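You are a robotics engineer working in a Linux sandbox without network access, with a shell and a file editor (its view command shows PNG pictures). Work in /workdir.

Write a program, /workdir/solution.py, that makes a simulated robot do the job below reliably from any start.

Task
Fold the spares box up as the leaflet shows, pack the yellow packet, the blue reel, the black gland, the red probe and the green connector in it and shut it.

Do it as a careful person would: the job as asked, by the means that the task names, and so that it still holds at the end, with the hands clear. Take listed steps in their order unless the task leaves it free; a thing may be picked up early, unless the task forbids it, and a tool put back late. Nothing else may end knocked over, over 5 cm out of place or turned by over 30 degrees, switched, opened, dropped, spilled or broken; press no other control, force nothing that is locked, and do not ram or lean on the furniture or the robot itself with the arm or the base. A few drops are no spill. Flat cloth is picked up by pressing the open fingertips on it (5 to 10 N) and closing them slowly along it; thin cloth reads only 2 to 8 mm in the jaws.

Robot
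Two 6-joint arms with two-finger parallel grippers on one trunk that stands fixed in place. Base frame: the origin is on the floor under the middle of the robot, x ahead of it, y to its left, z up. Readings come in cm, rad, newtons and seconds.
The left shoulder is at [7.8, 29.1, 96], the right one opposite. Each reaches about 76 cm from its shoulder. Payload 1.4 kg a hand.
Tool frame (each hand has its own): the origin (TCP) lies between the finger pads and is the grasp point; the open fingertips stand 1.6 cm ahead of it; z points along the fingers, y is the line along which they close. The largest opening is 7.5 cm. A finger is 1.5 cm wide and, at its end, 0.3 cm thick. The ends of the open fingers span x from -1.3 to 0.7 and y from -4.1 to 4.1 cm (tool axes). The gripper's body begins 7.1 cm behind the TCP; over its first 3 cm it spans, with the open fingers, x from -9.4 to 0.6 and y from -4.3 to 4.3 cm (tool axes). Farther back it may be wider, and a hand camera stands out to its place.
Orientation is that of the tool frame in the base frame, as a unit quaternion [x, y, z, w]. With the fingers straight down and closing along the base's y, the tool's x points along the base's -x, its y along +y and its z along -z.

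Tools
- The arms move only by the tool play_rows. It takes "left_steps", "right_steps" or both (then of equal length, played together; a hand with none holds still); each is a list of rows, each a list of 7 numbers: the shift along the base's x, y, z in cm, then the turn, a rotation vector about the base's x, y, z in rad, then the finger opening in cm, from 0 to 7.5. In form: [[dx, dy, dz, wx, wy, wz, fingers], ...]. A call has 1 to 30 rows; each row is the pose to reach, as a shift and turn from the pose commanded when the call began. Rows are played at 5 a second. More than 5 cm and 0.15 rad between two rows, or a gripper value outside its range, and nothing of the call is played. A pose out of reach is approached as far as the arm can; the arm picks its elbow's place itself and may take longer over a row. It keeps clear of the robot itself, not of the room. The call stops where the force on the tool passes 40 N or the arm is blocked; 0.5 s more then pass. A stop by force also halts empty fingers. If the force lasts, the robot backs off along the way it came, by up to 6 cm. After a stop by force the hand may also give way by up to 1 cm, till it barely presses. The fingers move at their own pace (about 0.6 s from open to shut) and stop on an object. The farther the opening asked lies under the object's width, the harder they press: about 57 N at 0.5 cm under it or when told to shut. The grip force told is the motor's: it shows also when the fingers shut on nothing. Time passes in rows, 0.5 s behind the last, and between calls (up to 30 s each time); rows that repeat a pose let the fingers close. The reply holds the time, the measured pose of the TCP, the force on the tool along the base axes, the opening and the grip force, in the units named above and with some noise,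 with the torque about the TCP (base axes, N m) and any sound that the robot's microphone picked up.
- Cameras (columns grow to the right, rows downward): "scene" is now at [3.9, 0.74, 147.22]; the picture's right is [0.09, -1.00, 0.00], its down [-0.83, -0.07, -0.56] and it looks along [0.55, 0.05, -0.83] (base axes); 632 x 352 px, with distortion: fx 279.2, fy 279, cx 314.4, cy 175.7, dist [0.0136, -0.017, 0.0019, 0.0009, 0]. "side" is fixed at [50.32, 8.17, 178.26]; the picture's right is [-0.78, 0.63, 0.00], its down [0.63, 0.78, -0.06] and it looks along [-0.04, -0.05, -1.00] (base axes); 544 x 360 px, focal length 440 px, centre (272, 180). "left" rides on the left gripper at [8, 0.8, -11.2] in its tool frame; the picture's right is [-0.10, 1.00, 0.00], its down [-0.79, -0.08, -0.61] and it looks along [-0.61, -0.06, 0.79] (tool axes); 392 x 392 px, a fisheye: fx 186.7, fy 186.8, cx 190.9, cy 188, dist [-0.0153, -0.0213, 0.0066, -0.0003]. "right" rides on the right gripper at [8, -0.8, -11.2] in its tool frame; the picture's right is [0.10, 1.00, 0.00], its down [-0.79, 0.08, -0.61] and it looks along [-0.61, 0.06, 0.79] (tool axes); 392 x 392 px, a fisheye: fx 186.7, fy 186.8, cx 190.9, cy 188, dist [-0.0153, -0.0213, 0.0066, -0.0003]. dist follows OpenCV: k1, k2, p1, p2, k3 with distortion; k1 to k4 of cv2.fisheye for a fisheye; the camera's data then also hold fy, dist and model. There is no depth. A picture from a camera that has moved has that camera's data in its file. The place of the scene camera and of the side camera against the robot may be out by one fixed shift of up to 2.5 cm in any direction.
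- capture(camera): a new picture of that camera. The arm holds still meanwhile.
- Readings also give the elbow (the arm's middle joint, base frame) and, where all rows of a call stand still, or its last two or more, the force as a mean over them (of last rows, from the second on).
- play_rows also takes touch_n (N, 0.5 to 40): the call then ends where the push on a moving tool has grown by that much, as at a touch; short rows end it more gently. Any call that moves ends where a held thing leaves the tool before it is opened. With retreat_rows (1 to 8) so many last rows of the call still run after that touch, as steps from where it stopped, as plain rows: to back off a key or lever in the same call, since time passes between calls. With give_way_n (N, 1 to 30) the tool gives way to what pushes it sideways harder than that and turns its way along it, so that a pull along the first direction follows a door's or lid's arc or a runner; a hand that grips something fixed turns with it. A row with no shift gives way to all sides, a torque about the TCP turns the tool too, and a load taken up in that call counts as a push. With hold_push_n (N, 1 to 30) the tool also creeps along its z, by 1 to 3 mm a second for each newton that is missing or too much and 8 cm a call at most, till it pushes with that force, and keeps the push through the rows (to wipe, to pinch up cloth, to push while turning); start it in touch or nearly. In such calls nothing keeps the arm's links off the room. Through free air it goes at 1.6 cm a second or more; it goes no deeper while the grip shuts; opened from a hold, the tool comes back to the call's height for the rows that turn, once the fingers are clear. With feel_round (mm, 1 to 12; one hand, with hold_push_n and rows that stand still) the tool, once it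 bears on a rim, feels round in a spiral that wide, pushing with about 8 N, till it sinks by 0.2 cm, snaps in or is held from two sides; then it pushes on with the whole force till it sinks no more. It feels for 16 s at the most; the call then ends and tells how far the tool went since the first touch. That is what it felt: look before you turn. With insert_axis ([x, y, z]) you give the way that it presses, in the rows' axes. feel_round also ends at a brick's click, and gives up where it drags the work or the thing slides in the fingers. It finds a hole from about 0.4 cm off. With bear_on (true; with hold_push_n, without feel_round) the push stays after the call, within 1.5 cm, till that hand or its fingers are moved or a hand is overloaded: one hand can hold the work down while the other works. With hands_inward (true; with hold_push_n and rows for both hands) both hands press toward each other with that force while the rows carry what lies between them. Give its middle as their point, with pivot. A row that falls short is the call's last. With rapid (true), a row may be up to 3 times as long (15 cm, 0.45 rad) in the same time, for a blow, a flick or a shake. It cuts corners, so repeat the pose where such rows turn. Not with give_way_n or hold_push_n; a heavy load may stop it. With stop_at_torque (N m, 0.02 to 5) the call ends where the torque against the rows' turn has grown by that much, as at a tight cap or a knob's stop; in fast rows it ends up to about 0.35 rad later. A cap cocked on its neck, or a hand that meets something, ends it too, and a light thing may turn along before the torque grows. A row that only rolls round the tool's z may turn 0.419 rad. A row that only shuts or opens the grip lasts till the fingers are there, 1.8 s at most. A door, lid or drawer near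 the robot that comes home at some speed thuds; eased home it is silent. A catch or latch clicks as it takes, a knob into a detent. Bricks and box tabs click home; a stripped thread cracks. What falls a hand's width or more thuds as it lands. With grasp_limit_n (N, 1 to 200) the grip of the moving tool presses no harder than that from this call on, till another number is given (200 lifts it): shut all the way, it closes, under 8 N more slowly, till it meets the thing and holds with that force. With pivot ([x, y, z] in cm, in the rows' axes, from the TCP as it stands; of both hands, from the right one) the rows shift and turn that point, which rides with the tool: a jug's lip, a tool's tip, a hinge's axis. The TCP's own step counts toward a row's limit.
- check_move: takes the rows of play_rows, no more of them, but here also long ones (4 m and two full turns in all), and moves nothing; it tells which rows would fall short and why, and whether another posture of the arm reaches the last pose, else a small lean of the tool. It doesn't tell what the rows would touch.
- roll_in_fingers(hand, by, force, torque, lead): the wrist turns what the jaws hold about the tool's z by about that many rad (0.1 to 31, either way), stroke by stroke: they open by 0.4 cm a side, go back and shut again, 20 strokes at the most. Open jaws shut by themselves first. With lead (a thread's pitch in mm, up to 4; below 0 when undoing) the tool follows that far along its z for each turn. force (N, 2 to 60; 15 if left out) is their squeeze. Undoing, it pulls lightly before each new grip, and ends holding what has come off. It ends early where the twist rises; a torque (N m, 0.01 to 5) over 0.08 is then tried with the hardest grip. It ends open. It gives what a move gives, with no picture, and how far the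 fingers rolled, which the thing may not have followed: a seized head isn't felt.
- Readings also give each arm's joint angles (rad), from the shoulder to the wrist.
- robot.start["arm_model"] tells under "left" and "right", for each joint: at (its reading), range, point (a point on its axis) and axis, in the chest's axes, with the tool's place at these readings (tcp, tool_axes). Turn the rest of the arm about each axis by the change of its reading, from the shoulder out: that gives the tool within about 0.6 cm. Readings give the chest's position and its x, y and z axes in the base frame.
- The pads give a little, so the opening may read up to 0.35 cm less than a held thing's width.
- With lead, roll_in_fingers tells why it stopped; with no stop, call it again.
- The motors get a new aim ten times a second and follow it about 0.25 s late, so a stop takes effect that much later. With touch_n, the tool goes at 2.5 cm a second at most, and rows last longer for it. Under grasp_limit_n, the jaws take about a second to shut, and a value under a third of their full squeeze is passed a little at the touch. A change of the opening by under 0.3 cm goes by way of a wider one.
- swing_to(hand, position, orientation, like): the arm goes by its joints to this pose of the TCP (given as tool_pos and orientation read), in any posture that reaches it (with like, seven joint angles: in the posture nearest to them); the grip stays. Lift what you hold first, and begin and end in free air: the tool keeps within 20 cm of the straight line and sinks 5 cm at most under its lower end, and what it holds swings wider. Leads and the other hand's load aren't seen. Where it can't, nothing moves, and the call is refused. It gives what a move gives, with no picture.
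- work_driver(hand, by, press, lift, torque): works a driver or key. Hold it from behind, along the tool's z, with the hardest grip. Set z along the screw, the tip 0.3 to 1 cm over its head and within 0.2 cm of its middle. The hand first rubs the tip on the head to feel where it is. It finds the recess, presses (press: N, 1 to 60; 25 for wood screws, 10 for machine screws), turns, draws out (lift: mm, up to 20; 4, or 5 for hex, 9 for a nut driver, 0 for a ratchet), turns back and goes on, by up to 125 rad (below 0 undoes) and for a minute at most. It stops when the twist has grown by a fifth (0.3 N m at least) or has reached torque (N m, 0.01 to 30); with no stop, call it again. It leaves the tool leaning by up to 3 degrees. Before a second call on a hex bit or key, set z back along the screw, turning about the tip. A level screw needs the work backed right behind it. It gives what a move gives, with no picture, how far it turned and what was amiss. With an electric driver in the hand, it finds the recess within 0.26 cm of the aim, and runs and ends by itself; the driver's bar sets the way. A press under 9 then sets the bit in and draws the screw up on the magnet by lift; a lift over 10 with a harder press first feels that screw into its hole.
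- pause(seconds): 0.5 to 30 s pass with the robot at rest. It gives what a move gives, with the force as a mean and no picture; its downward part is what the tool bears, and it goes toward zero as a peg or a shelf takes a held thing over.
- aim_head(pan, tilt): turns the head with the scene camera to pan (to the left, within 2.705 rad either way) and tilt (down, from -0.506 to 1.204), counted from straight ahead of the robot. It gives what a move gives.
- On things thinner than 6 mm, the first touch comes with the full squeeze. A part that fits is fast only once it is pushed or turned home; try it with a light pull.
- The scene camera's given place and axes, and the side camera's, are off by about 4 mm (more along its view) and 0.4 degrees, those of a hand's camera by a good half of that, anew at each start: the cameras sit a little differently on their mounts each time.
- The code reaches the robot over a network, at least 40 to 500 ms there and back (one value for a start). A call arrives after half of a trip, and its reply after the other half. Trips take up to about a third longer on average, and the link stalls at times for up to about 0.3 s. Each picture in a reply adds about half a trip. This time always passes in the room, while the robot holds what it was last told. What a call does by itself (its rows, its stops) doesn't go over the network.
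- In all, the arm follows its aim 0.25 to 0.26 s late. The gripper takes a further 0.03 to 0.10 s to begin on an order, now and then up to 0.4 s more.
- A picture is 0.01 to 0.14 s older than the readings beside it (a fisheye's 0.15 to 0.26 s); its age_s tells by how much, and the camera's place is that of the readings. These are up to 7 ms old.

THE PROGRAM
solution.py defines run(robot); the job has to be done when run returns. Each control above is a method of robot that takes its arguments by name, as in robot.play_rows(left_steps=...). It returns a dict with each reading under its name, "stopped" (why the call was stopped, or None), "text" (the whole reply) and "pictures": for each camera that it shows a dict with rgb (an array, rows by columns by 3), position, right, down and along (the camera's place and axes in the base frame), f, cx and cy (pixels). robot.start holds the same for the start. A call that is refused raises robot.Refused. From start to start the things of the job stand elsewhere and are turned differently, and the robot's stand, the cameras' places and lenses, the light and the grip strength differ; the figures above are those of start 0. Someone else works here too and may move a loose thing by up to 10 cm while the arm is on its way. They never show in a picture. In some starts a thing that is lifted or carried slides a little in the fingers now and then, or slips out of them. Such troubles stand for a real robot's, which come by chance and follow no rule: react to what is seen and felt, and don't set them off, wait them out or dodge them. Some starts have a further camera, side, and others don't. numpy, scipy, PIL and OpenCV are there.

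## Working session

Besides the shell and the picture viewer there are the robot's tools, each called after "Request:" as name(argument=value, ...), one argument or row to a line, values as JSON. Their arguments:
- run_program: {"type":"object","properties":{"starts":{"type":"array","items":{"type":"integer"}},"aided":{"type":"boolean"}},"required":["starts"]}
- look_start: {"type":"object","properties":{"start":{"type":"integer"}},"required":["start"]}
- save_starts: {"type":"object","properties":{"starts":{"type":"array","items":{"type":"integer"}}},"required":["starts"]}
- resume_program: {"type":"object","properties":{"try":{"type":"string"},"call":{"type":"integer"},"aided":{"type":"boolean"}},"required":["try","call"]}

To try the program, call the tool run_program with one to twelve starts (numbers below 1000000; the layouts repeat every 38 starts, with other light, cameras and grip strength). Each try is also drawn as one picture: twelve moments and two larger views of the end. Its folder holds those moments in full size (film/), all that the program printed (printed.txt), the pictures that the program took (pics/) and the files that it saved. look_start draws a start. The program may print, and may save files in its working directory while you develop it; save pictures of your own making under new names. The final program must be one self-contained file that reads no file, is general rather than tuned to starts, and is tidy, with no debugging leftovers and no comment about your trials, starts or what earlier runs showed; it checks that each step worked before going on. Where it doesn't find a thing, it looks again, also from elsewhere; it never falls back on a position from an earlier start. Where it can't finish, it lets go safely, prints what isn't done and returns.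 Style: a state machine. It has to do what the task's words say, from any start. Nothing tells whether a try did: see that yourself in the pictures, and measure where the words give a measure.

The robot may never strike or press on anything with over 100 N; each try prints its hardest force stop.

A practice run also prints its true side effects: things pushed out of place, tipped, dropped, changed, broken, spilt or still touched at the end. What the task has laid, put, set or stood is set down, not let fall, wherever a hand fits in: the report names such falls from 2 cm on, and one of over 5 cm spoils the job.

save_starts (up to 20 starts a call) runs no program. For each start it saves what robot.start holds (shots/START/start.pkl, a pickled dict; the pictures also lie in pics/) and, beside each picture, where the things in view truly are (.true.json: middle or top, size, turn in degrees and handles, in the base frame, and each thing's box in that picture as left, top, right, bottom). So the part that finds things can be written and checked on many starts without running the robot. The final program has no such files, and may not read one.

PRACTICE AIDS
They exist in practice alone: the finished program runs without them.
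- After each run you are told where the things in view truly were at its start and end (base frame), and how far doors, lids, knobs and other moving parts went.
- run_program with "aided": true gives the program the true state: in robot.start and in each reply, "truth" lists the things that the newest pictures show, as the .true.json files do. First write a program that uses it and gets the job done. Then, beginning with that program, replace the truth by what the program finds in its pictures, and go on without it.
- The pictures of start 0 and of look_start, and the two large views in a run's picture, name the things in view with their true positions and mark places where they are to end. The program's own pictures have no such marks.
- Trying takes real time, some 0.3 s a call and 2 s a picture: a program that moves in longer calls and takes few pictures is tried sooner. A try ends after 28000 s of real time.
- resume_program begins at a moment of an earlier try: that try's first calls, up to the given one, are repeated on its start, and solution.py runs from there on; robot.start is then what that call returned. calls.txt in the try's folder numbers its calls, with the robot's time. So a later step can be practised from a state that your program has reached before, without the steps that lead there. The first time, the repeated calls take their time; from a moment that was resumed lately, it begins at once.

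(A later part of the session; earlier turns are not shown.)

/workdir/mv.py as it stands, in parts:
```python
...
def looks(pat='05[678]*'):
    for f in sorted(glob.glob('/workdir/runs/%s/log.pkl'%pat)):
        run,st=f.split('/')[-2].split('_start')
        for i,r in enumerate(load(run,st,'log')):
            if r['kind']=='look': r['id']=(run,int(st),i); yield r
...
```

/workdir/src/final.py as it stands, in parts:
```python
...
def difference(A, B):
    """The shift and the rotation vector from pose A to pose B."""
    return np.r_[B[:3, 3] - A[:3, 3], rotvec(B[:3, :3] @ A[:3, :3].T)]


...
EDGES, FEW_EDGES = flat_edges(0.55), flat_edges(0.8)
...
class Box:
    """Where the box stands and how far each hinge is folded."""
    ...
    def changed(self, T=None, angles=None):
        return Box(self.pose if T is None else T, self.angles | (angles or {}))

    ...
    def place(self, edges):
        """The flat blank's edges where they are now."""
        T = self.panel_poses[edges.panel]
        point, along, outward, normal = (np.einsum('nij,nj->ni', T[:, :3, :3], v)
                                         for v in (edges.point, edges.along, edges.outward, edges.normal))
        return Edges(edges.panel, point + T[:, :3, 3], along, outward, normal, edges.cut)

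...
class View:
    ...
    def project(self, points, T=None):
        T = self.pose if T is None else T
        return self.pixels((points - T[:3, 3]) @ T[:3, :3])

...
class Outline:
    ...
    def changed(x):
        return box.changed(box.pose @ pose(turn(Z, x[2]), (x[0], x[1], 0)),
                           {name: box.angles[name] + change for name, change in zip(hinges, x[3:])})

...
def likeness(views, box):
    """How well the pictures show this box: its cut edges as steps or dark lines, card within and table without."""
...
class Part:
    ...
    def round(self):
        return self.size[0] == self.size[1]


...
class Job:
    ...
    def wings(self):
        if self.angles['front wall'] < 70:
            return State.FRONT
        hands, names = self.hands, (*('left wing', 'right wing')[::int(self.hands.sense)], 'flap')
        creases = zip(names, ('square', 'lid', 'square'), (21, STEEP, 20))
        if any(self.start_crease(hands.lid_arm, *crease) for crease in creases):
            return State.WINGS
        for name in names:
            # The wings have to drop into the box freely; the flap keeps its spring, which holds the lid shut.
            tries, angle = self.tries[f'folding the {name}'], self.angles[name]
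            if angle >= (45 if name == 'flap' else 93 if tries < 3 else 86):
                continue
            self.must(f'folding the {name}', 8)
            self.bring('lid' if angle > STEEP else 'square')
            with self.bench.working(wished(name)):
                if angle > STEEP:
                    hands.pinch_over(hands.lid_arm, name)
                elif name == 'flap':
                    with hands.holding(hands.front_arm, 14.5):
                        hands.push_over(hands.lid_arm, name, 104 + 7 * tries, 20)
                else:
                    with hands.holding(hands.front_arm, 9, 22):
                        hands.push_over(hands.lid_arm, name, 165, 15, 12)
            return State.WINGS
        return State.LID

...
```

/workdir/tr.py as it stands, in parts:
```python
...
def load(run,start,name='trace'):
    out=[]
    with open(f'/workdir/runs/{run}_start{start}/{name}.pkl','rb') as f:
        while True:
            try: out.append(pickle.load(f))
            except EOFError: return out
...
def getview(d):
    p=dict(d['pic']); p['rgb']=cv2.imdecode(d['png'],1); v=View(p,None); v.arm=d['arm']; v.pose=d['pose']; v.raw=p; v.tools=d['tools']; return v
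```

```bash
cd /workdir; cat p/6_bench.py; cat p/4_see.py
```

```text
# ------------------------------------------------------------------ the bench

CAMERA = vec(8, 0, -11.2)           # a hand's camera in the tool frame
SIGHT = unit(vec(-0.14, 0, 1))      # the middle of what it sees past the fingers


def looking(eye, target, azimuth):
    """The waypoint that has the hand's camera at the eye and the target in sight."""
    R, sight = facing(azimuth), unit(target - eye)
    R = turn(np.cross(R @ SIGHT, sight), np.degrees(np.arccos(R @ SIGHT @ sight))) @ R
    return Way.to(eye, R, WIDE, at=CAMERA)


class Bench:
    """What is known of the table, the box and the parts, and the looking that finds it out."""

    # For the left arm, and mirrored for the right: where its camera is put for calibration and which way it faces.
    STATIONS = ((28, 20, 104, -20), (34, 32, 100, -75), (26, 2, 103, 0), (44, 26, 102, -110), (30, 0, 101, 25),
                (39, 12, 103, -60), (22, 26, 98, -45), (40, 14, 106, 40), (28, -2, 101, -30), (40, 22, 101, -10),
                (34, 10, 98, -95), (24, 12, 96, 20))
    # Likewise for a search: where the camera is put, which spot it looks at and which way it faces.
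    LOOKOUTS = (((33, 18, 104), (48, 26), 0), ((42, 22, 104), (62, 6), -35), ((36, 22, 102), (28, 0), -90),
                ((30, 36, 102), (34, 44), 30))

    def __init__(self, rig):
        self.rig = rig
        self.box = None
        self.hoped = {}     # the angles that the hinges being worked on should come to
        self.places = {}    # each part's pose on the table, with X along its length
        self.room = self.front_edge = self.left_edge = self.leaflet = None

    @property
    def sense(self):
        """1 if the box has its lid to the robot's right and its right side toward the robot, else -1."""
        return -np.sign(self.box.pose[0, 0])

    def park(self):
        self.rig.travel({arm: Way.to(vec(26, 44 * arm.side, 102), facing(20 * arm.side, 10)) for arm in self.rig.arms})

    def overview(self):
        """A picture from the head with the arms out of the way."""
        self.park()
        return self.rig.view()

    def find_blank(self):
        for pan in (0, 0.4, -0.4):
            self.rig.take(self.rig.robot.aim_head(pan=pan, tilt=1.0))
            view = self.overview()
            box, share = fit_box([view], search_box(view, Box(table_pose(45, 0, 0)), np.arange(0, 360, 4)))
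            if share > 0.5:
                self.box = box
                self.map_table(view)
                return view
        raise Stuck('the flat box is not to be seen')

    def map_table(self, view):
        """Finds the table's edges, the leaflet's foot and how much room there is round each spot, parts aside."""
        pixels, (x, y, _) = view.project(PLAN), np.moveaxis(PLAN, 2, 0)
        blank = cv2.dilate(sample(box_mask(view, self.box), pixels), np.ones((5, 5))) > 127
        bare = cv2.morphologyEx(sample(np.uint8(view.table) * 255, pixels), cv2.MORPH_OPEN, np.ones((3, 3))) > 127
        free = cv2.morphologyEx(np.uint8(bare | blank), cv2.MORPH_CLOSE, np.ones((3, 3)))
        labels = cv2.connectedComponents(free, connectivity=4)[1]
        free = labels == np.bincount(labels[blank]).argmax()
        ahead = np.abs(y[0]) < 32
        self.front_edge = np.percentile(np.where(free, x, 99).min(0)[ahead], 60)
        self.left_edge = np.median(np.where(free, y, -99).max(1)[np.abs(x[:, 0] - self.front_edge - 20) < 15])
        self.rig.shelf = vec(self.front_edge + 24, self.left_edge + 1)
        far = np.where(free & ahead, x, 0).max(0)
        far = np.where((far > 50) & (y[0] < self.left_edge - 3), far, 99)
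        self.rig.horizon = y[0], -cv2.dilate(-far, np.ones((7, 1))).ravel()
        self.leaflet = np.percentile(far[np.abs(y[0]) < 22], 20)
        for place in self.places.values():
            free |= norm(PLAN - place[:3, 3]) < 5
        free &= (x >= self.front_edge) & (y <= self.left_edge)
        self.room = cv2.distanceTransform(np.uint8(np.pad(free, 1)), cv2.DIST_L2, 5)[1:-1, 1:-1] * PLAN_CELL

    def calibrate(self, overview):
        """Tells whether the arms and cameras could be calibrated on the flat blank."""
        rig, calibration = self.rig, Calibration(self.rig, self.box)
        middle = apply(self.box.pose, (0, 6, 0))
        shift = np.clip(middle - (44, -2, TABLE), (-2, -12, 0), (4, 4, 0))
        calibration.add_view(overview)
        for arm in rig.arms:
            for number, (x, y, z, azimuth) in enumerate(self.STATIONS):
                ways = (looking(vec(x, y * arm.side, z) + share * shift, middle, azimuth * arm.side) for share in (1, 0))
                if way := next((way for way in ways if arm.margin([way]) > 0.7), None):
                    arm.travel(way)
                    arm.go(way, hold=1)
                    if calibration.add_view(rig.view(arm)) and number < 3:
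                        calibration.solve()
            calibration.add_view(self.overview())
        if not calibration.finish():
            return False
        for arm in rig.arms:
            def plan(y, tilt):
                point = apply(calibration.box.pose, (0, y, CARD))
                return [Way.to(point, facing(bearing(point - arm.chain.shoulder), tilt), 0, -14 * Z)]

            way, = arm.plan(plan, product(vec(-4, -14, 8, 20) * arm.side * self.sense, (10, 25, 40)), 2)
            way = arm.eased(way)
            arm.press(way)
            calibration.add_touch(arm, way.push)
            arm.rise()
            self.overview()
        calibration.solve(2)
        self.box = calibration.box
        return True

    def watch(self, height=92, aside=26):
        """Pictures of the box from the head and from both its ends."""
        middle = apply(self.box.pose, (0, 4, 0))
        x, y = np.clip(middle[0] - 6, 30, 38), np.clip(middle[1], -10, 10)
        self.rig.travel({arm: arm.plan(lambda back: [Way.to(vec(x - back, y + aside * arm.side, height),
                                                            facing(-80 * arm.side, 35))], product((0, 3, 6, 9)))[0]
                         for arm in self.rig.arms})
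        return [self.rig.view(arm) for arm in (None, *self.rig.arms)]

    def look(self):
        """Measures anew where the box stands and how far the hinges that were worked on are folded."""
        for stand, doubted in (((), {}), ((98, 30), self.box.angles)):
            box, share = measure(self.watch(*stand), self.box, doubted | self.hoped)
            if share > 0.45:
                self.box, self.hoped = box, {}
                return
        raise Stuck('the box no longer stands as it should')

    @contextmanager
    def working(self, hoped):
        """Wraps a piece of work on the box, which is measured afterwards."""
        self.hoped = hoped
        yield
        self.look()

    def spot(self, view, part, around, within):
        """What looks most like the part near a point: how much so, and its pose. What lies a long way off or where
        another part is counts less, and what would lie in or behind a wall of the box is a shadow."""
        x, y, _ = np.moveaxis(FINE_PLAN, 2, 0)
        allowed = (norm(FINE_PLAN - around) < within) & (x > self.front_edge - 4) & (y < self.left_edge + 2)
        others = [place[:3, 3] for other, place in self.places.items() if other is not part]
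        best, eye, surface = (0, np.eye(4)), view.pose[:3, 3], self.box.surface()
        walls = surface[np.abs(surface[:, 2] - TABLE - 1.7) < 0.9, :2]
        for overlap, place in sightings(view, part, allowed):
            point = place[:3, 3]
            worth = overlap - 0.16 * norm(point - around) / within - 0.25 * any(norm(point - other) < 2.8 for other in others)
            hidden = self.box.hides(point + [1.3 * Z], eye)[0] or any(arm.hides(eye, point + Z) for arm in self.rig.arms)
            if worth > best[0] and not hidden and norm(walls - point[:2]).min(initial=99) > 0.4 * part.size[1]:
                best = worth, pose(None, CARD * Z * (norm(surface - point).min() < 1)) @ place
        return best

    def search_views(self):
        yield self.overview()
        for (eye, target, azimuth), arm in product(self.LOOKOUTS, self.rig.arms):
            way = looking(vec(*eye) * (1, arm.side, 1), vec(*target, TABLE) * (1, arm.side, 1), azimuth * arm.side)
            if arm.margin([way]) > 1:
                arm.travel(way)
                arm.go(way, hold=1)
                yield self.rig.view(arm)
                self.park()

    def find_parts(self, parts):
        """Looks for these parts from the head and, as long as one is in doubt, from elsewhere."""
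        before, best = dict(self.places), dict.fromkeys(parts, 0)
        for view in self.search_views():
            # The dark sides of other parts can pass for the black one, so that comes last.
            for part in sorted(parts, key=lambda part: 'black' in part.name):
                last = before.get(part, self.box.pose)
                worth, place = self.spot(view, part, last[:3, 3], 70)
                if part in before and norm(place[:3, 3] - last[:3, 3]) < 1.5 and worth < 0.7:
                    worth, place = worth + 0.2, last
                if worth > max(best[part], 0.35):
                    best[part], self.places[part] = worth, place
            if min(best.values(), default=1) > 0.62:
                break
        self.park()
        for part in parts:
            if not best[part]:
                raise Stuck(f'the {part.name} is not to be seen')

    def locate(self, part, arm):
        """Looks with a hand's camera for a part near where it should lie, and tells whether it is there."""
        expected = self.places[part]
        worth, place = self.spot(self.rig.view(arm), part, expected[:3, 3], 13)
        if worth > 0.35:
            twist = bearing(expected[:, 0]) - bearing(place[:, 0])
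            self.places[part] = place @ pose(turn(Z, twist if part.round else 180 * round(twist / 180)))
        return worth > 0.35


# ------------------------------------------------------------------ seeing

class View:
    """A picture with its camera. Colours are taken against the table's, which has no pinkness in any shade."""

    def __init__(self, picture, arm):
        u, _, vt = np.linalg.svd(np.array([picture['right'], picture['down'], picture['along']], float).T)
        self.arm, self.reading = arm, arm.reading() if arm else None
        self.pose = self.nominal = pose(u @ vt, picture['position'])
        self.focal, self.centre = vec(picture['f'], picture.get('fy', picture['f'])), vec(picture['cx'], picture['cy'])
        self.fisheye, self.distortion = picture.get('model') == 'fisheye', picture.get('dist', np.zeros(5))
        self.rgb = cv2.GaussianBlur(picture['rgb'].astype(np.float32), (0, 0), 0.6)
        red, green, blue = np.log(cv2.blur(self.rgb, (5, 5)) + 1).transpose(2, 0, 1)
        greenness = (green - (red + blue) / 2) * (green > 4.4)
        table = greenness > min(0.1, np.percentile(greenness, 97) - 0.04)
        self.colour = self.rgb / np.median(self.rgb[table], 0)
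        self.light = self.colour.mean(2)
        self.pink = self.colour @ np.float32([0.5, -1, 0.5])
        self.table = ((np.abs(self.pink) < 0.05 * self.light) & (self.light > 0.55) &
                      (np.abs(self.colour[..., 0] - self.colour[..., 2]) < 0.14 * self.light))
        hue = self.pink / (self.light + 0.05)
        self.cues = np.dstack([np.log(self.light + 0.05), hue, np.clip((hue - 0.05) / 0.025, -1, 1) * (self.light > 0.45)])

    def pixels(self, points):
        """The picture coordinates of points in the camera's frame."""
        k, (x, y, z) = self.distortion, np.moveaxis(points, -1, 0)
        if self.fisheye:
            radius = np.hypot(x, y) + 1e-9
            angle = np.arctan2(radius, z)
            scale = angle * np.polyval([k[3], k[2], k[1], k[0], 1], np.minimum(angle ** 2, 2)) / radius
            x, y = x * scale, y * scale
        else:
            x, y = x / np.maximum(z, 1), y / np.maximum(z, 1)
            square = np.minimum(x * x + y * y, 3)
            scale = np.polyval([k[4], k[1], k[0], 1], square)
            x, y = (x * scale + 2 * k[2] * x * y + k[3] * (square + 2 * x * x),
                    y * scale + 2 * k[3] * x * y + k[2] * (square + 2 * y * y))
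        return np.stack([x, y], -1) * self.focal + self.centre

    def project(self, points, T=None):
        T = self.pose if T is None else T
        return self.pixels((points - T[:3, 3]) @ T[:3, :3])

    @cached_property
    def from_above(self):
        return sample(self.colour, self.project(FINE_PLAN))


def sample(image, pixels):
    """The image's values at these picture coordinates, and zero outside it."""
    grid = np.float32(pixels - 0.5).reshape(-1, pixels.shape[-2], 2)
    values = cv2.remap(image, grid, None, cv2.INTER_LINEAR, borderMode=cv2.BORDER_CONSTANT)
    return values.reshape(pixels.shape[:-1] + image.shape[2:])


def fill(view, edges, pixels):
    """The mask of the panels whose edges appear at these pixels."""
    mask, corners = np.zeros(view.light.shape, np.uint8), np.int32((pixels - 0.5) * 16)
    for number in range(len(PANELS)):
        cv2.fillPoly(mask, [corners[edges.panel == number]], 255, cv2.LINE_8, 4)
    return mask


def box_mask(view, box):
    return fill(view, EDGES, view.project(box.place(EDGES).point))


def crossings(view, edges):
    """The edges' pixels, and the directions in the picture that lead across them and off their panels."""
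    pixels = view.project(edges.point)
    along = unit(view.project(edges.point + 0.05 * edges.along) - pixels)
    across = along[:, ::-1] * (1, -1)
    outward = view.project(edges.point + 0.05 * edges.outward) - pixels
    return pixels, across * np.sign((outward * across).sum(1))[:, None]


@dataclass
class Outline:
    """Where a picture shows the box against the table: the edges, and the lines they were found on."""
    view: View
    edges: Edges
    across: np.ndarray
    found: np.ndarray
    expected: int

    def misfit(self, box, camera=None):
        pixels = self.view.project(box.place(self.edges).point, camera)
        return ((pixels - self.found) * self.across).sum(1)


def find_outline(view, box, reach):
    """Looks for the box's outline up to that many pixels from where it is expected."""
    edges = box.place(EDGES)
    pixels, across = crossings(view, edges)
    face = np.sign(((view.project(edges.point + 0.05 * edges.normal) - pixels) * across).sum(1))[:, None] * CARD / 2
    pixels = view.project(edges.point + face * edges.normal)
    line = pixels[:, None] + across[:, None] * vec(2, 3.5, 5)[:, None]
    free = (sample(box_mask(view, box), line).max(1) < 100) & (sample(view.light, line).min(1) > 0.5)
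    edges, pixels, across = replace(EDGES, point=EDGES.point + face * Z)[free], pixels[free], across[free]
    if not free.any():
        return Outline(view, edges, across, pixels, 0)
    offsets = np.arange(-reach - 3, reach + 3.01, 0.25)
    line = pixels[:, None] + across[:, None] * offsets[:, None]
    pink, light, offsets = sample(view.pink, line), sample(view.light, line), offsets[12:-12]
    inner, outer = np.s_[:, :-24], np.s_[:, 24:]
    border = ((pink[inner] > 0.06 * light[inner]) & (light[inner] > 0.6) &
              (np.abs(pink[outer]) < 0.04 * light[outer]) & (light[outer] > 0.55))
    step = border * np.maximum(pink[:, 8:-16] - pink[:, 16:-8], 0)
    best = (step * np.exp(-0.5 * (offsets / reach) ** 2)).argmax(1)
    peak = step[np.arange(len(best)), best]
    weight = np.maximum(step - peak[:, None] / 2, 0) * (np.abs(offsets - offsets[best][:, None]) < 2.1)
    found = pixels + across * ((weight @ offsets) / (weight.sum(1) + 1e-9))[:, None]
    good = (peak > 0.02) & (best > 0) & (best < len(offsets) - 1)
    return Outline(view, edges[good], across[good], found[good], int(free.sum()))


def slopes(function, x, scales):
    """A function's values and their derivatives."""
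    values = function(x)
    steps = np.diag(scales * 1e-3)
    return values, np.array([(function(x + step) - values) / step.sum() for step in steps]).T


def improve(misfit, x, scales, tolerance, rounds=3):
    """Robust least squares for small parameters of about the given scales; misfits beyond the tolerance count less."""
    values, jacobian = slopes(misfit, x, scales)
    change = np.zeros(len(x))
    for left in range(rounds, 0, -1):
        weight = 1 / (1 + ((values + jacobian @ change) / (tolerance * left)) ** 2) / tolerance ** 2
        change = -np.linalg.solve(jacobian.T @ (jacobian * weight[:, None]) + np.diag(scales ** -2),
                                  jacobian.T @ (weight * values) + x / scales ** 2)
    return x + change


PLAN_CELL = 0.5
PLAN = np.stack(np.broadcast_arrays(np.arange(5, 95, PLAN_CELL)[:, None], np.arange(-80, 75, PLAN_CELL), TABLE), -1)


def search_box(view, box, turns, within=np.inf):
    """The box moved to where its shape fits the picture best, tried at these turns."""
    pixels = view.project(PLAN)
    light, pink = sample(view.light, pixels), sample(view.pink, pixels)
    card = np.float32((pink > 0.06 * light) & (light > 1.1)) - np.float32((np.abs(pink) < 0.04 * light) & (light > 0.55))
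    shape = np.float32(sample(box_mask(view, box), pixels) > 127)
    middle = (box.pose[:3, 3] - PLAN[0, 0])[1::-1] / PLAN_CELL
    half, best = 72, (-np.inf, box)
    card = np.pad(card, half)
    allowed = norm(PLAN - box.pose[:3, 3]) < within
    for angle in turns:
        warp = cv2.getRotationMatrix2D(tuple(middle), angle, 1)
        warp[:, 2] += half - middle
        inside = cv2.warpAffine(shape, warp, (2 * half + 1,) * 2)
        template = 3 * inside - 2 * cv2.dilate(inside, np.ones((9, 9)))
        score = np.where(allowed, cv2.matchTemplate(card, template, cv2.TM_CCORR), -np.inf)
        if score.max() > best[0]:
            place = PLAN.reshape(-1, 3)[score.argmax()]
            best = score.max(), box.changed(pose(turn(Z, angle) @ box.pose[:3, :3], place))
    return best[1]


def fit_box(views, box, reaches=(9, 5, 3), hinges=()):
    """The box moved, and these hinges bent, until its outline fits the pictures; and the share of it that was found."""
    def changed(x):
        return box.changed(box.pose @ pose(turn(Z, x[2]), (x[0], x[1], 0)),
                           {name: box.angles[name] + change for name, change in zip(hinges, x[3:])})

    def misfit(x):
        """Each picture may lie a little aside, and its blur may widen the outline."""
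        fitted = changed(x)
        return np.concatenate([outline.misfit(fitted) + outline.across @ slack[:2] + slack[2]
                               for outline, slack in zip(outlines, x[3 + len(hinges):].reshape(-1, 3))])

    scales = np.concatenate([(3, 3, 8), [4] * len(hinges), *((0.2 if view.arm else 0.06,) * 2 + (0.3,) for view in views)])
    x = np.zeros(len(scales))
    for reach in reaches:
        outlines = [find_outline(view, changed(x), reach * (1.5 if view.arm else 1)) for view in views]
        x = improve(misfit, x, scales, max(0.8, reach / 4))
    return changed(x), (np.abs(misfit(x)) < 1.2).sum() / max(1, sum(outline.expected for outline in outlines))


def likeness(views, box):
    """How well the pictures show this box: its cut edges as steps or dark lines, card within and table without."""
    edges, total = box.place(FEW_EDGES), 0
    for view in views:
        pixels, ahead = view.project(np.array([edges.point, edges.point + 0.05 * edges.along]))
        across = unit(ahead - pixels)[:, ::-1] * (1, -1)
        line = pixels[:, None] + across[:, None] * vec(-2.2, -1, 0, 1, 2.2)[:, None]
        shade, hue, card = sample(view.cues, line).T
        covered = sample(fill(view, edges, pixels), line[:, ::4]).T / 127.5 - 1
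        step = np.hypot((shade[3] - shade[1]) / 0.1, (hue[3] - hue[1]) / 0.04)
        strength = np.minimum(np.maximum(step, (shade[::4].min(0) - shade[2]) / 0.055), 3)
        seen = strength / (1 + strength) - 0.45
        seen = np.where(edges.cut, seen, 0.15 * np.maximum(seen, 0)) * ~box.hides(edges.point, view.pose[:3, 3], edges.panel)
        total += (seen + 0.5 * np.minimum(covered * card[::4], 0).sum(0)) @ (shade.max(0) > -0.95)
    return total


def folds(name, box):
    """The angles that a hinge may have, with those of the hinges that are judged along with it."""
    if name == 'front wall':
        return [{name: wall, 'wall top': 0.46 * roll, 'inner wall': 0.54 * roll}
                for wall in np.linspace(0, 90, 13) for roll in range(12, 181, 7) if roll < 60 + 1.5 * wall]
    if name == 'back wall':
        return [{name: wall, 'lid': slope - wall}
                for wall in range(0, 89, 8) for slope in range(0, 186, 3) if -6 < slope - wall < min(100, 1.2 * wall + 15)]
    if ears := [ear for ear in HINGES if PANELS[ear].parent == name and 'ear' in ear and box.angles[ear] < 20]:
        return [{name: angle} | dict.fromkeys(ears, bend) for angle in range(0, 110, 4) for bend in (0, -14, -28, -42)]
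    return [{name: angle} for angle in range(-60 if 'ear' in name else 0, 110, 4) if name not in ('inner wall', 'lid')]


def measure(views, box, hoped):
    """The box as the pictures show it and the share of its outline that fits, given how it was and the angles
    hoped for at the hinges that were worked on."""
    def best(boxes):
        return max(boxes, key=partial(likeness, views))

    guesses = [box, box.changed(None, hoped)][:1 + bool(hoped)]
    fits = [fit_box(views, guess) for guess in guesses]
    if max(share for _, share in fits) < 0.64:
        fits += [fit_box(views, search_box(views[0], guess, np.arange(-21, 22, 3), 11)) for guess in guesses]
    box = best(box for box, _ in fits)
    if box.angles['front wall'] > 78:
        # It may have sprung open again.
        box = best([box, *(box.changed(None, {'front wall': wall, 'wall top': 52, 'inner wall': 62}) for wall in (42, 52))])
    for name in hoped:
        box = best([box, *(box.changed(None, angles) for angles in folds(name, box))])
    box, _ = fit_box(views, box, (4,))
    for step, name in product((4, 2), hoped):
        box = best(box.changed(None, {name: box.angles[name] + change}) for change in (0, -step, step))
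    return fit_box(views, box, (3, 3), [name for name in hoped if box.angles[name] < 45])
```

```bash
cd /workdir; cat tr.py; cat q21.py; cat mk.sh; cat x8.py; python3 q21.py wing 074
```

```text
import sys,pickle; sys.path.insert(0,'/workdir/src')
from final import *
np.set_printoptions(precision=2,suppress=True,linewidth=220)
def load(run,start,name='trace'):
    out=[]
    with open(f'/workdir/runs/{run}_start{start}/{name}.pkl','rb') as f:
        while True:
            try: out.append(pickle.load(f))
            except EOFError: return out
def show(run,start,lo,hi):
    for r in load(run,start):
        if lo<=r['n']<=hi:
            B=inverse(r['box'])
            for n,a in r['arms'].items():
                if a['goal'] is None or a['goal'][0] is None: continue
                G,gap,push,at=a['goal']; d=difference(a['read'],a['cmd'])
                print(r['n'],n[0],[w for w in r['who'] if w not in('go','g','move')][0][:9],'goal',apply(B@G,at),'is',apply(B@a['pose'],at),'rot',np.degrees(B[:3,:3]@difference(G,a['pose'])[3:]).round(0),'cmd %.1f/%.0f'%(norm(d[:3]),np.degrees(norm(d[3:]))),'gap',gap if gap is None else round(gap,1),a['gap'],a['ff'],'F',(B[:3,:3]@a['force']).round(0),(r['stop'] or '')[25:60])
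if __name__=='__main__': show(sys.argv[1],*map(int,sys.argv[2:]))
def getview(d):
    p=dict(d['pic']); p['rgb']=cv2.imdecode(d['png'],1); v=View(p,None); v.arm=d['arm']; v.pose=d['pose']; v.raw=p; v.tools=d['tools']; return v
import sys,glob
from tr import *
for run in sys.argv[2:]:
  for d in sorted(glob.glob(f'runs/{run}_start*')):
    s=int(d.split('start')[1])
    try: L=load(run,s,'log'); T=load(run,s)
    except Exception: continue
    looks=[e for e in L if e['kind']=='look' and 'true' in e]; out=[]
    for a,b in zip(looks,looks[1:]):
        names=[n for n in b['hoped'] if sys.argv[1] in n]
        if len(names)!=1: continue
        n=names[0]
        R=[r for r in T if a['n']<r['n']<b['n']]
        op='O' if any('pinch_over' in r['who'] for r in R) else 'P' if any('push_over' in r['who'] for r in R) else 'c' if any('pinch_up' in r['who'] for r in R) else None
        if not op: continue
        rot=np.degrees(difference(a['got'][0],b['got'][0])[5])
        out.append('%s%s%.0f/%.0f'%(op,n[0],b['got'][1][n],b['true'][1].get(n,-99))+('(r%.0f)'%rot if abs(rot)>2 else ''))
    print(run,s,*out)
#!/bin/sh
# mk.sh NAME [extra.py]: snapshot the sources and write a dev solution.py
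cd /workdir && ./build.sh && mkdir -p snap/$1 && cp src/final.py snap/$1/ && sed "s#/workdir/src#/workdir/snap/$1#" src/devjob.py > snap/$1/devjob.py
{ echo "import sys; sys.path.insert(0,'/workdir/snap/$1')"; echo "from devjob import *"; [ -n "$2" ] && cat $2; echo "def run(robot): main(robot)"; } > solution.py
import inspect,textwrap
D.cache=True
Job.sides=lambda s: State.WINGS
Job.lid=lambda s: State.DONE
src=textwrap.dedent(inspect.getsource(Job.wings)).replace("self.angles['front wall'] < 70","False").replace(", 'flap')\n",",)\n")
if START%2: src=src.replace("(21, STEEP","(STEEP, STEEP")
exec(src); Job.wings=wings
074 129 cr4/3 cr25/24 cr36/36 cr66/70 cl0/0 cl1/1 cl2/1 cl16/16 cl33/32 cl58/60 cl70/71 Or98/96 Ol100/96
074 140 cl8/10 cl23/26 cr12/14 cr32/35 cr62/69 Pl101/103 Or102/95
074 65 cl1/0 cl2/2 cl1/0 cl10/10 cl30/29 cl70/69 cr12/14 cr34/34 cr66/71(r-3) Ol76/78(r-9) Ol96/97 Or99/96
074 67 cl7/7 cl12/13 cl23/24 cl30/31(r-2) cl70/71 cr18/20 cr36/35 cr66/71(r-2) Ol78/81(r-8) Ol94/98 Or100/95
074 71 cl12/12 cl29/29 cl43/43 cl72/72 cr19/21 cr39/39 cr66/70(r-5) Ol100/98 Or102/99
074 74 cr3/3 cr25/24 cl14/16 cl37/36 cl68/69 Pr104/103 Ol98/96
074 77 cl4/4 cl8/9 cl27/28 cl42/42(r-2) cl66/71(r-3) cr20/20 cr35/35 cr68/71 Ol72/80(r-7) Ol80/87(r-10) Ol82/87(r-4) Ol86/92(r-9) Or68/95 Or68/97 Or68/98 Or68/98 Or68/98 Or106/98
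074 85 cl10/11 cl30/30 cl70/71 cr13/15 cr33/35 cr60/66(r-3) Ol76/79(r-8) Ol86/88(r-9) Ol88/88(r-4) Or96/95
074 92 cl3/4 cl23/23 cr21/23 cr37/40 cr66/70 Pl100/103 Or101/95
```

```bash
cd /workdir; cat > q30.py <<'E'
from tr import *
import tools
run,s=sys.argv[1],int(sys.argv[2])
L=load(run,s,'log'); looks=[e for e in L if e['kind']=='look' and 'true' in e]
print(looks[-1].keys())
for e in looks[-7:]:
    views=[getview(d) for d in e['views']]
    names=list(e['hoped'])
    if not names: continue
    n=names[0]
    box=Box(*e['got'])
    print(n,'true',e['true'][1][n],'got',round(e['got'][1][n]), 'pose diff',difference(e['true'][0],e['got'][0]).round(2), {k:round(v) for k,v in e['got'][1].items() if abs(v-e['true'][1].get(k,v))>3})
    print(' '.join('%d:%.0f'%(a,likeness(views,box.changed(None,{n:a}))) for a in range(60,112,4)))
e=looks[-2]; views=[getview(d) for d in e['views']]
ims=[]
for v in views:
    im=np.uint8(v.rgb).copy(); im=cv2.resize(im,None,fx=2,fy=2,interpolation=cv2.INTER_CUBIC)
    for b,c in ((Box(*e['got']),(255,0,0)),(Box(*e['got']).changed(None,{k:e['true'][1][k] for k in ('left wing','right wing')}),(0,0,255))):
        for p in v.project(b.place(FEW_EDGES).point): cv2.circle(im,(int(p[0]*2),int(p[1]*2)),1,c,-1)
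    ims.append(im)
H=max(i.shape[0] for i in ims)
ims[0]=ims[0][:,300:1000]
cv2.imwrite('v/q30.png',np.hstack([np.pad(i,((0,H-i.shape[0]),(0,0),(0,0))) for i in ims])[:,:,::-1])
E
python3 q30.py 074 77
```

```text
dict_keys(['kind', 'n', 'views', 'T', 'fresh', 'G', 'before', 'hoped', 'true', 'got'])
right wing true 94.7 got 68 pose diff [-0.04 -0.06  0.    0.    0.   -0.  ] {'left wing': 86, 'right wing': 68}
60:65 64:66 68:68 72:68 76:61 80:54 84:56 88:62 92:67 96:60 100:63 104:64 108:56
right wing true 96.8 got 68 pose diff [-0.05 -0.01  0.    0.    0.   -0.  ] {'left wing': 86, 'right wing': 68}
60:77 64:79 68:80 72:78 76:70 80:64 84:65 88:69 92:77 96:71 100:74 104:79 108:73
right wing true 97.5 got 68 pose diff [ 0.02 -0.02  0.    0.    0.   -0.  ] {'left wing': 86, 'right wing': 68}
60:70 64:70 68:73 72:71 76:60 80:56 84:55 88:60 92:65 96:63 100:66 104:72 108:67
right wing true 97.5 got 68 pose diff [-0.01 -0.    0.    0.    0.   -0.01] {'left wing': 86, 'right wing': 68}
60:55 64:56 68:59 72:55 76:51 80:47 84:44 88:49 92:50 96:46 100:52 104:59 108:52
right wing true 97.5 got 68 pose diff [-0.03 -0.03  0.    0.    0.   -0.  ] {'left wing': 86, 'right wing': 68}
60:64 64:63 68:68 72:68 76:57 80:50 84:50 88:53 92:59 96:56 100:60 104:66 108:61
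right wing true 97.5 got 106 pose diff [-0.03 -0.1   0.    0.    0.   -0.01] {'left wing': 86, 'right wing': 106}
60:57 64:57 68:58 72:57 76:52 80:42 84:39 88:45 92:52 96:50 100:52 104:60 108:59
```

View /workdir/v/q30.png

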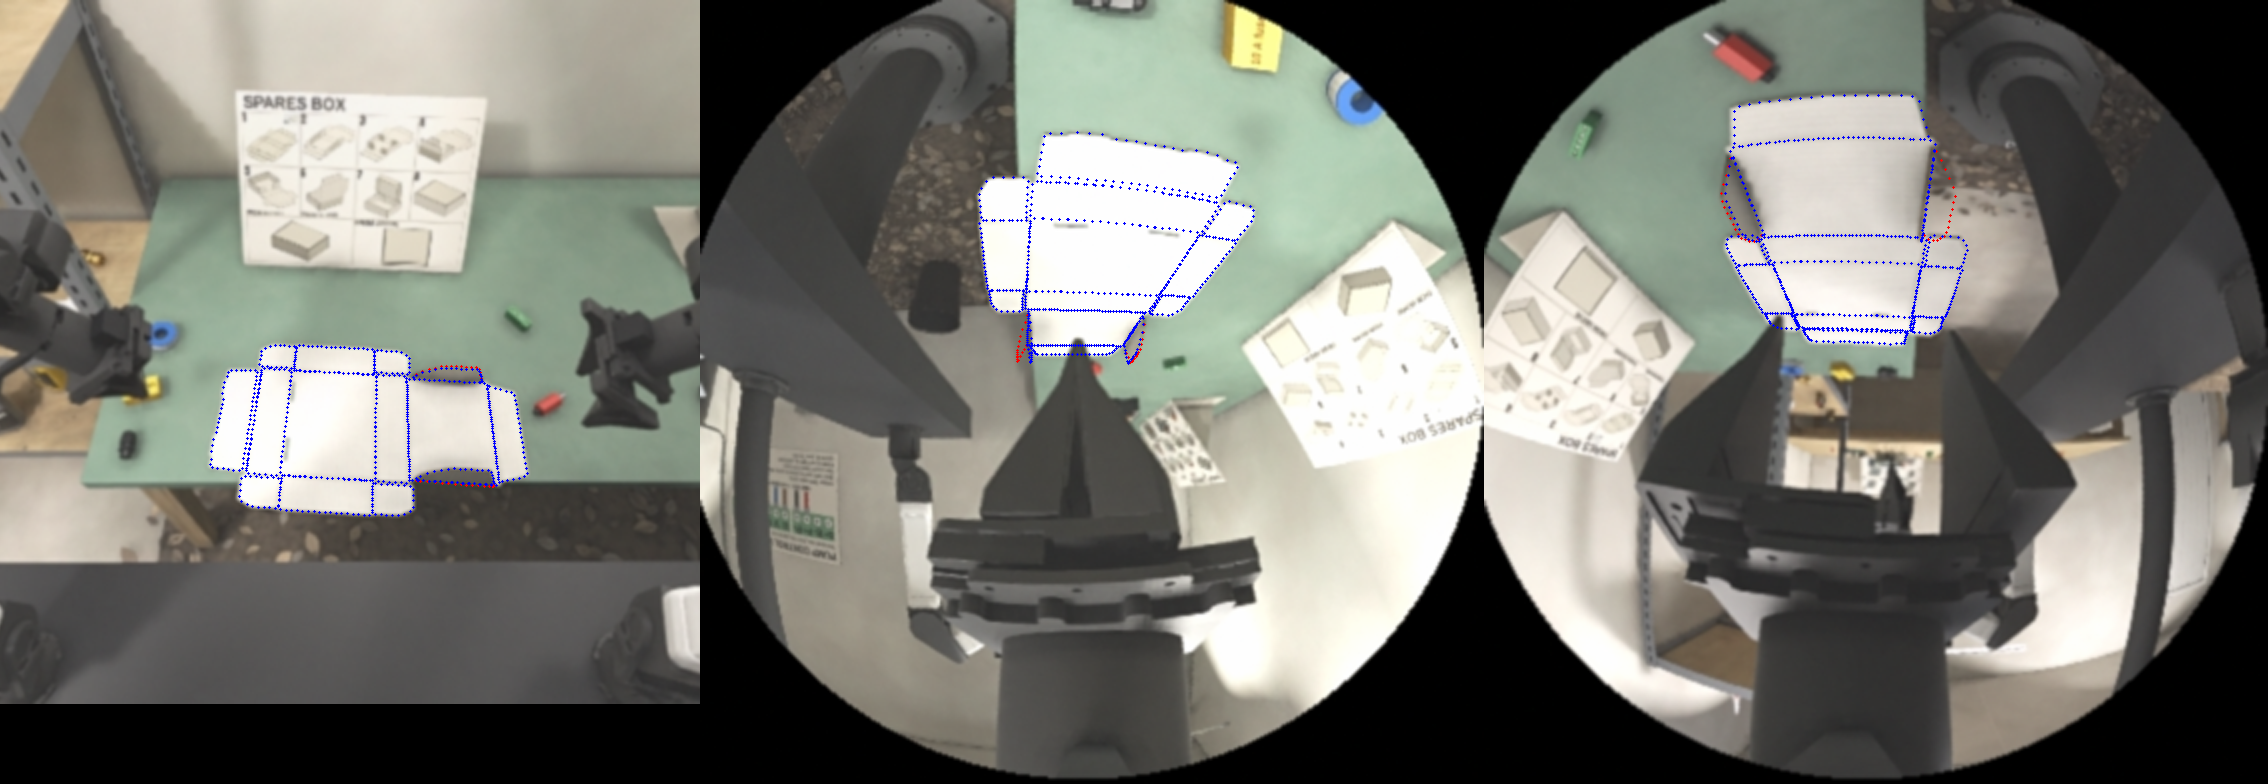

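```bash
cd /workdir; cat p/3_box.py | sed -n 60,133p; ls -la runs/*/log.pkl | awk '{print $5,$9}' | sed 's#runs/##;s#/log.pkl##' | awk '{printf "%s(%dM) ",$2,$1/1e6}'
```

```text
def flat_edges(spacing):
    rows = []
    for number, panel in enumerate(PANELS.values()):
        corners = np.array([(x, y, CARD / 2) for x, y in panel.outline])
        sense = np.sign(np.cross(corners, np.roll(corners, -1, 0))[:, 2].sum())
        for start, end in zip(corners, np.roll(corners, -1, 0)):
            count, along = int(norm(end - start) / spacing), unit(end - start)
            outward = sense * np.cross(along, Z)
            for share in (np.arange(count) + 0.5) / max(count, 1):
                point = start + (end - start) * share
                beyond = tuple(point[:2] + 0.1 * outward[:2])
                cut = all(cv2.pointPolygonTest(np.float32(other.outline), beyond, False) < 0 for other in PANELS.values())
                rows.append((number, point, along, outward, Z, cut))
    return Edges(*map(np.array, zip(*rows)))


EDGES, FEW_EDGES = flat_edges(0.55), flat_edges(0.8)


def millimetres(points):
    """The cells of SHAPES that points of the flat blank fall in."""
    return np.clip((np.asarray(points)[..., :2] + (15.55, 21.05)) * 10, 0, (309, 519)).astype(np.int32)


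SHAPES = np.array([cv2.fillPoly(np.zeros((520, 310), np.uint8), [millimetres(panel.outline)], 1)
                   for panel in PANELS.values()])
FACE_PANELS, *FACE_CELLS = np.nonzero(SHAPES[:, ::12, ::12])
FACE_POINTS = np.c_[1.2 * np.transpose(FACE_CELLS[::-1]) - (15.5, 21), np.zeros(len(FACE_PANELS))]


class Box:
    """Where the box stands and how far each hinge is folded."""

    def __init__(self, T, angles=None):
        self.pose = T
        self.angles = dict.fromkeys(HINGES, 0.0) | (angles or {})
        self.panel_poses = self.unfold()

    def changed(self, T=None, angles=None):
        return Box(self.pose if T is None else T, self.angles | (angles or {}))

    def unfold(self):
        poses = {'base': self.pose}
        for name in HINGES:
            panel = PANELS[name]
            R = rotation(vec(panel.out[1], -panel.out[0], 0) * np.radians(self.angles[name]))
            poses[name] = poses[panel.parent] @ pose(R, panel.hinge - R @ panel.hinge)
        return np.array(list(poses.values()))

    def place(self, edges):
        """The flat blank's edges where they are now."""
        T = self.panel_poses[edges.panel]
        point, along, outward, normal = (np.einsum('nij,nj->ni', T[:, :3, :3], v)
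                                         for v in (edges.point, edges.along, edges.outward, edges.normal))
        return Edges(edges.panel, point + T[:, :3, 3], along, outward, normal, edges.cut)

    def surface(self):
        """Points all over the panels."""
        T = self.panel_poses[np.r_[FACE_PANELS, FEW_EDGES.panel]]
        return np.einsum('nij,nj->ni', T[:, :3, :3], np.vstack([FACE_POINTS, FEW_EDGES.point])) + T[:, :3, 3]

    def hides(self, points, eye, own=-1):
        """Which of these points lie behind a panel other than their own."""
        R, origin = self.panel_poses[:, :3, :3], self.panel_poses[:, None, :3] @ (0, 0, CARD / 2, 1)
        eyes, local = (eye - origin) @ R, (points - origin) @ R
        share = local[..., 2] / (local[..., 2] - eyes[..., 2] + 1e-9)
        panel, point = np.nonzero((share > 0.004) & (share < 1) & (np.arange(len(R))[:, None] != own))
        x, y = millimetres(local[panel, point] + (eyes[panel, 0] - local[panel, point]) * share[panel, point, None]).T
        return np.bincount(point, SHAPES[panel, y, x], len(points)) > 0

    def way(self, point, R, gap=None, push=(0, 0, 0), at=TIP):
        """A waypoint given in the box frame."""
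        axes = self.pose[:3, :3]
        return Way.to(apply(self.pose, point), axes @ R, gap, axes @ push, at)
056_start1(33M) 056_start14(25M) 056_start15(33M) 056_start20(16M) 056_start33(15M) 056_start8(21M) 057_start1(27M) 057_start14(21M) 057_start15(20M) 057_start20(15M) 057_start33(18M) 057_start8(28M) 058_start1(14M) 058_start14(22M) 058_start15(26M) 058_start20(15M) 058_start33(30M) 058_start7(19M) 058_start8(21M) 059_start0(16M) 059_start1(23M) 059_start12(0M) 059_start14(22M) 059_start15(22M) 059_start2(15M) 059_start20(13M) 059_start21(28M) 059_start34(25M) 059_start7(20M) 059_start8(20M) 060_start0(16M) 060_start15(30M) 060_start20(36M) 060_start34(36M) 060_start5(11M) 060_start7(33M) 061_start0(35M) 061_start14(34M) 061_start15(18M) 061_start2(35M) 061_start28(35M) 061_start3(9M) 061_start4(32M) 061_start8(36M) 061_start9(13M) 063_start12(20M) 063_start13(29M) 063_start15(31M) 063_start18(31M) 063_start19(33M) 063_start22(31M) 063_start3(32M) 063_start34(34M) 063_start36(28M) 063_start7(36M) 063_start9(32M) 064_start10(34M) 064_start11(30M) 064_start12(32M) 064_start17(32M) 064_start18(35M) 064_start23(29M) 064_start24(30M) 064_start25(32M) 064_start26(29M) 064_start36(31M) 065_start12(21M) 065_start16(12M) 065_start24(15M) 065_start25(11M) 065_start36(20M) 065_start5(18M) 065_start6(12M) 065_start74(14M) 066_start27(3M) 066_start29(4M) 066_start30(3M) 066_start31(36M) 066_start32(28M) 066_start35(33M) 066_start37(31M) 066_start39(5M) 066_start44(34M) 066_start50(35M) 066_start58(32M) 066_start74(40M) 067_start32(38M) 067_start50(36M) 067_start52(28M) 067_start54(36M) 067_start65(37M) 067_start67(39M) 067_start68(37M) 067_start71(36M) 068_start104(30M) 068_start76(33M) 068_start78(28M) 068_start79(37M) 068_start80(32M) 068_start97(34M) 070_start105(0M) 070_start76(0M)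 071_start105(13M) 071_start32(16M) 071_start36(20M) 071_start54(16M) 071_start58(15M) 071_start68(18M) 071_start71(14M) 071_start79(14M) 071_start80(12M) 071_start92(18M) 073_start129(15M) 073_start140(13M) 073_start50(11M) 073_start65(0M) 073_start67(13M) 073_start74(14M) 073_start85(15M) 073_start92(13M) 074_start129(14M) 074_start140(7M) 074_start65(13M) 074_start67(14M) 074_start71(9M) 074_start74(10M) 074_start77(25M) 074_start85(17M) 074_start92(8M) 
```

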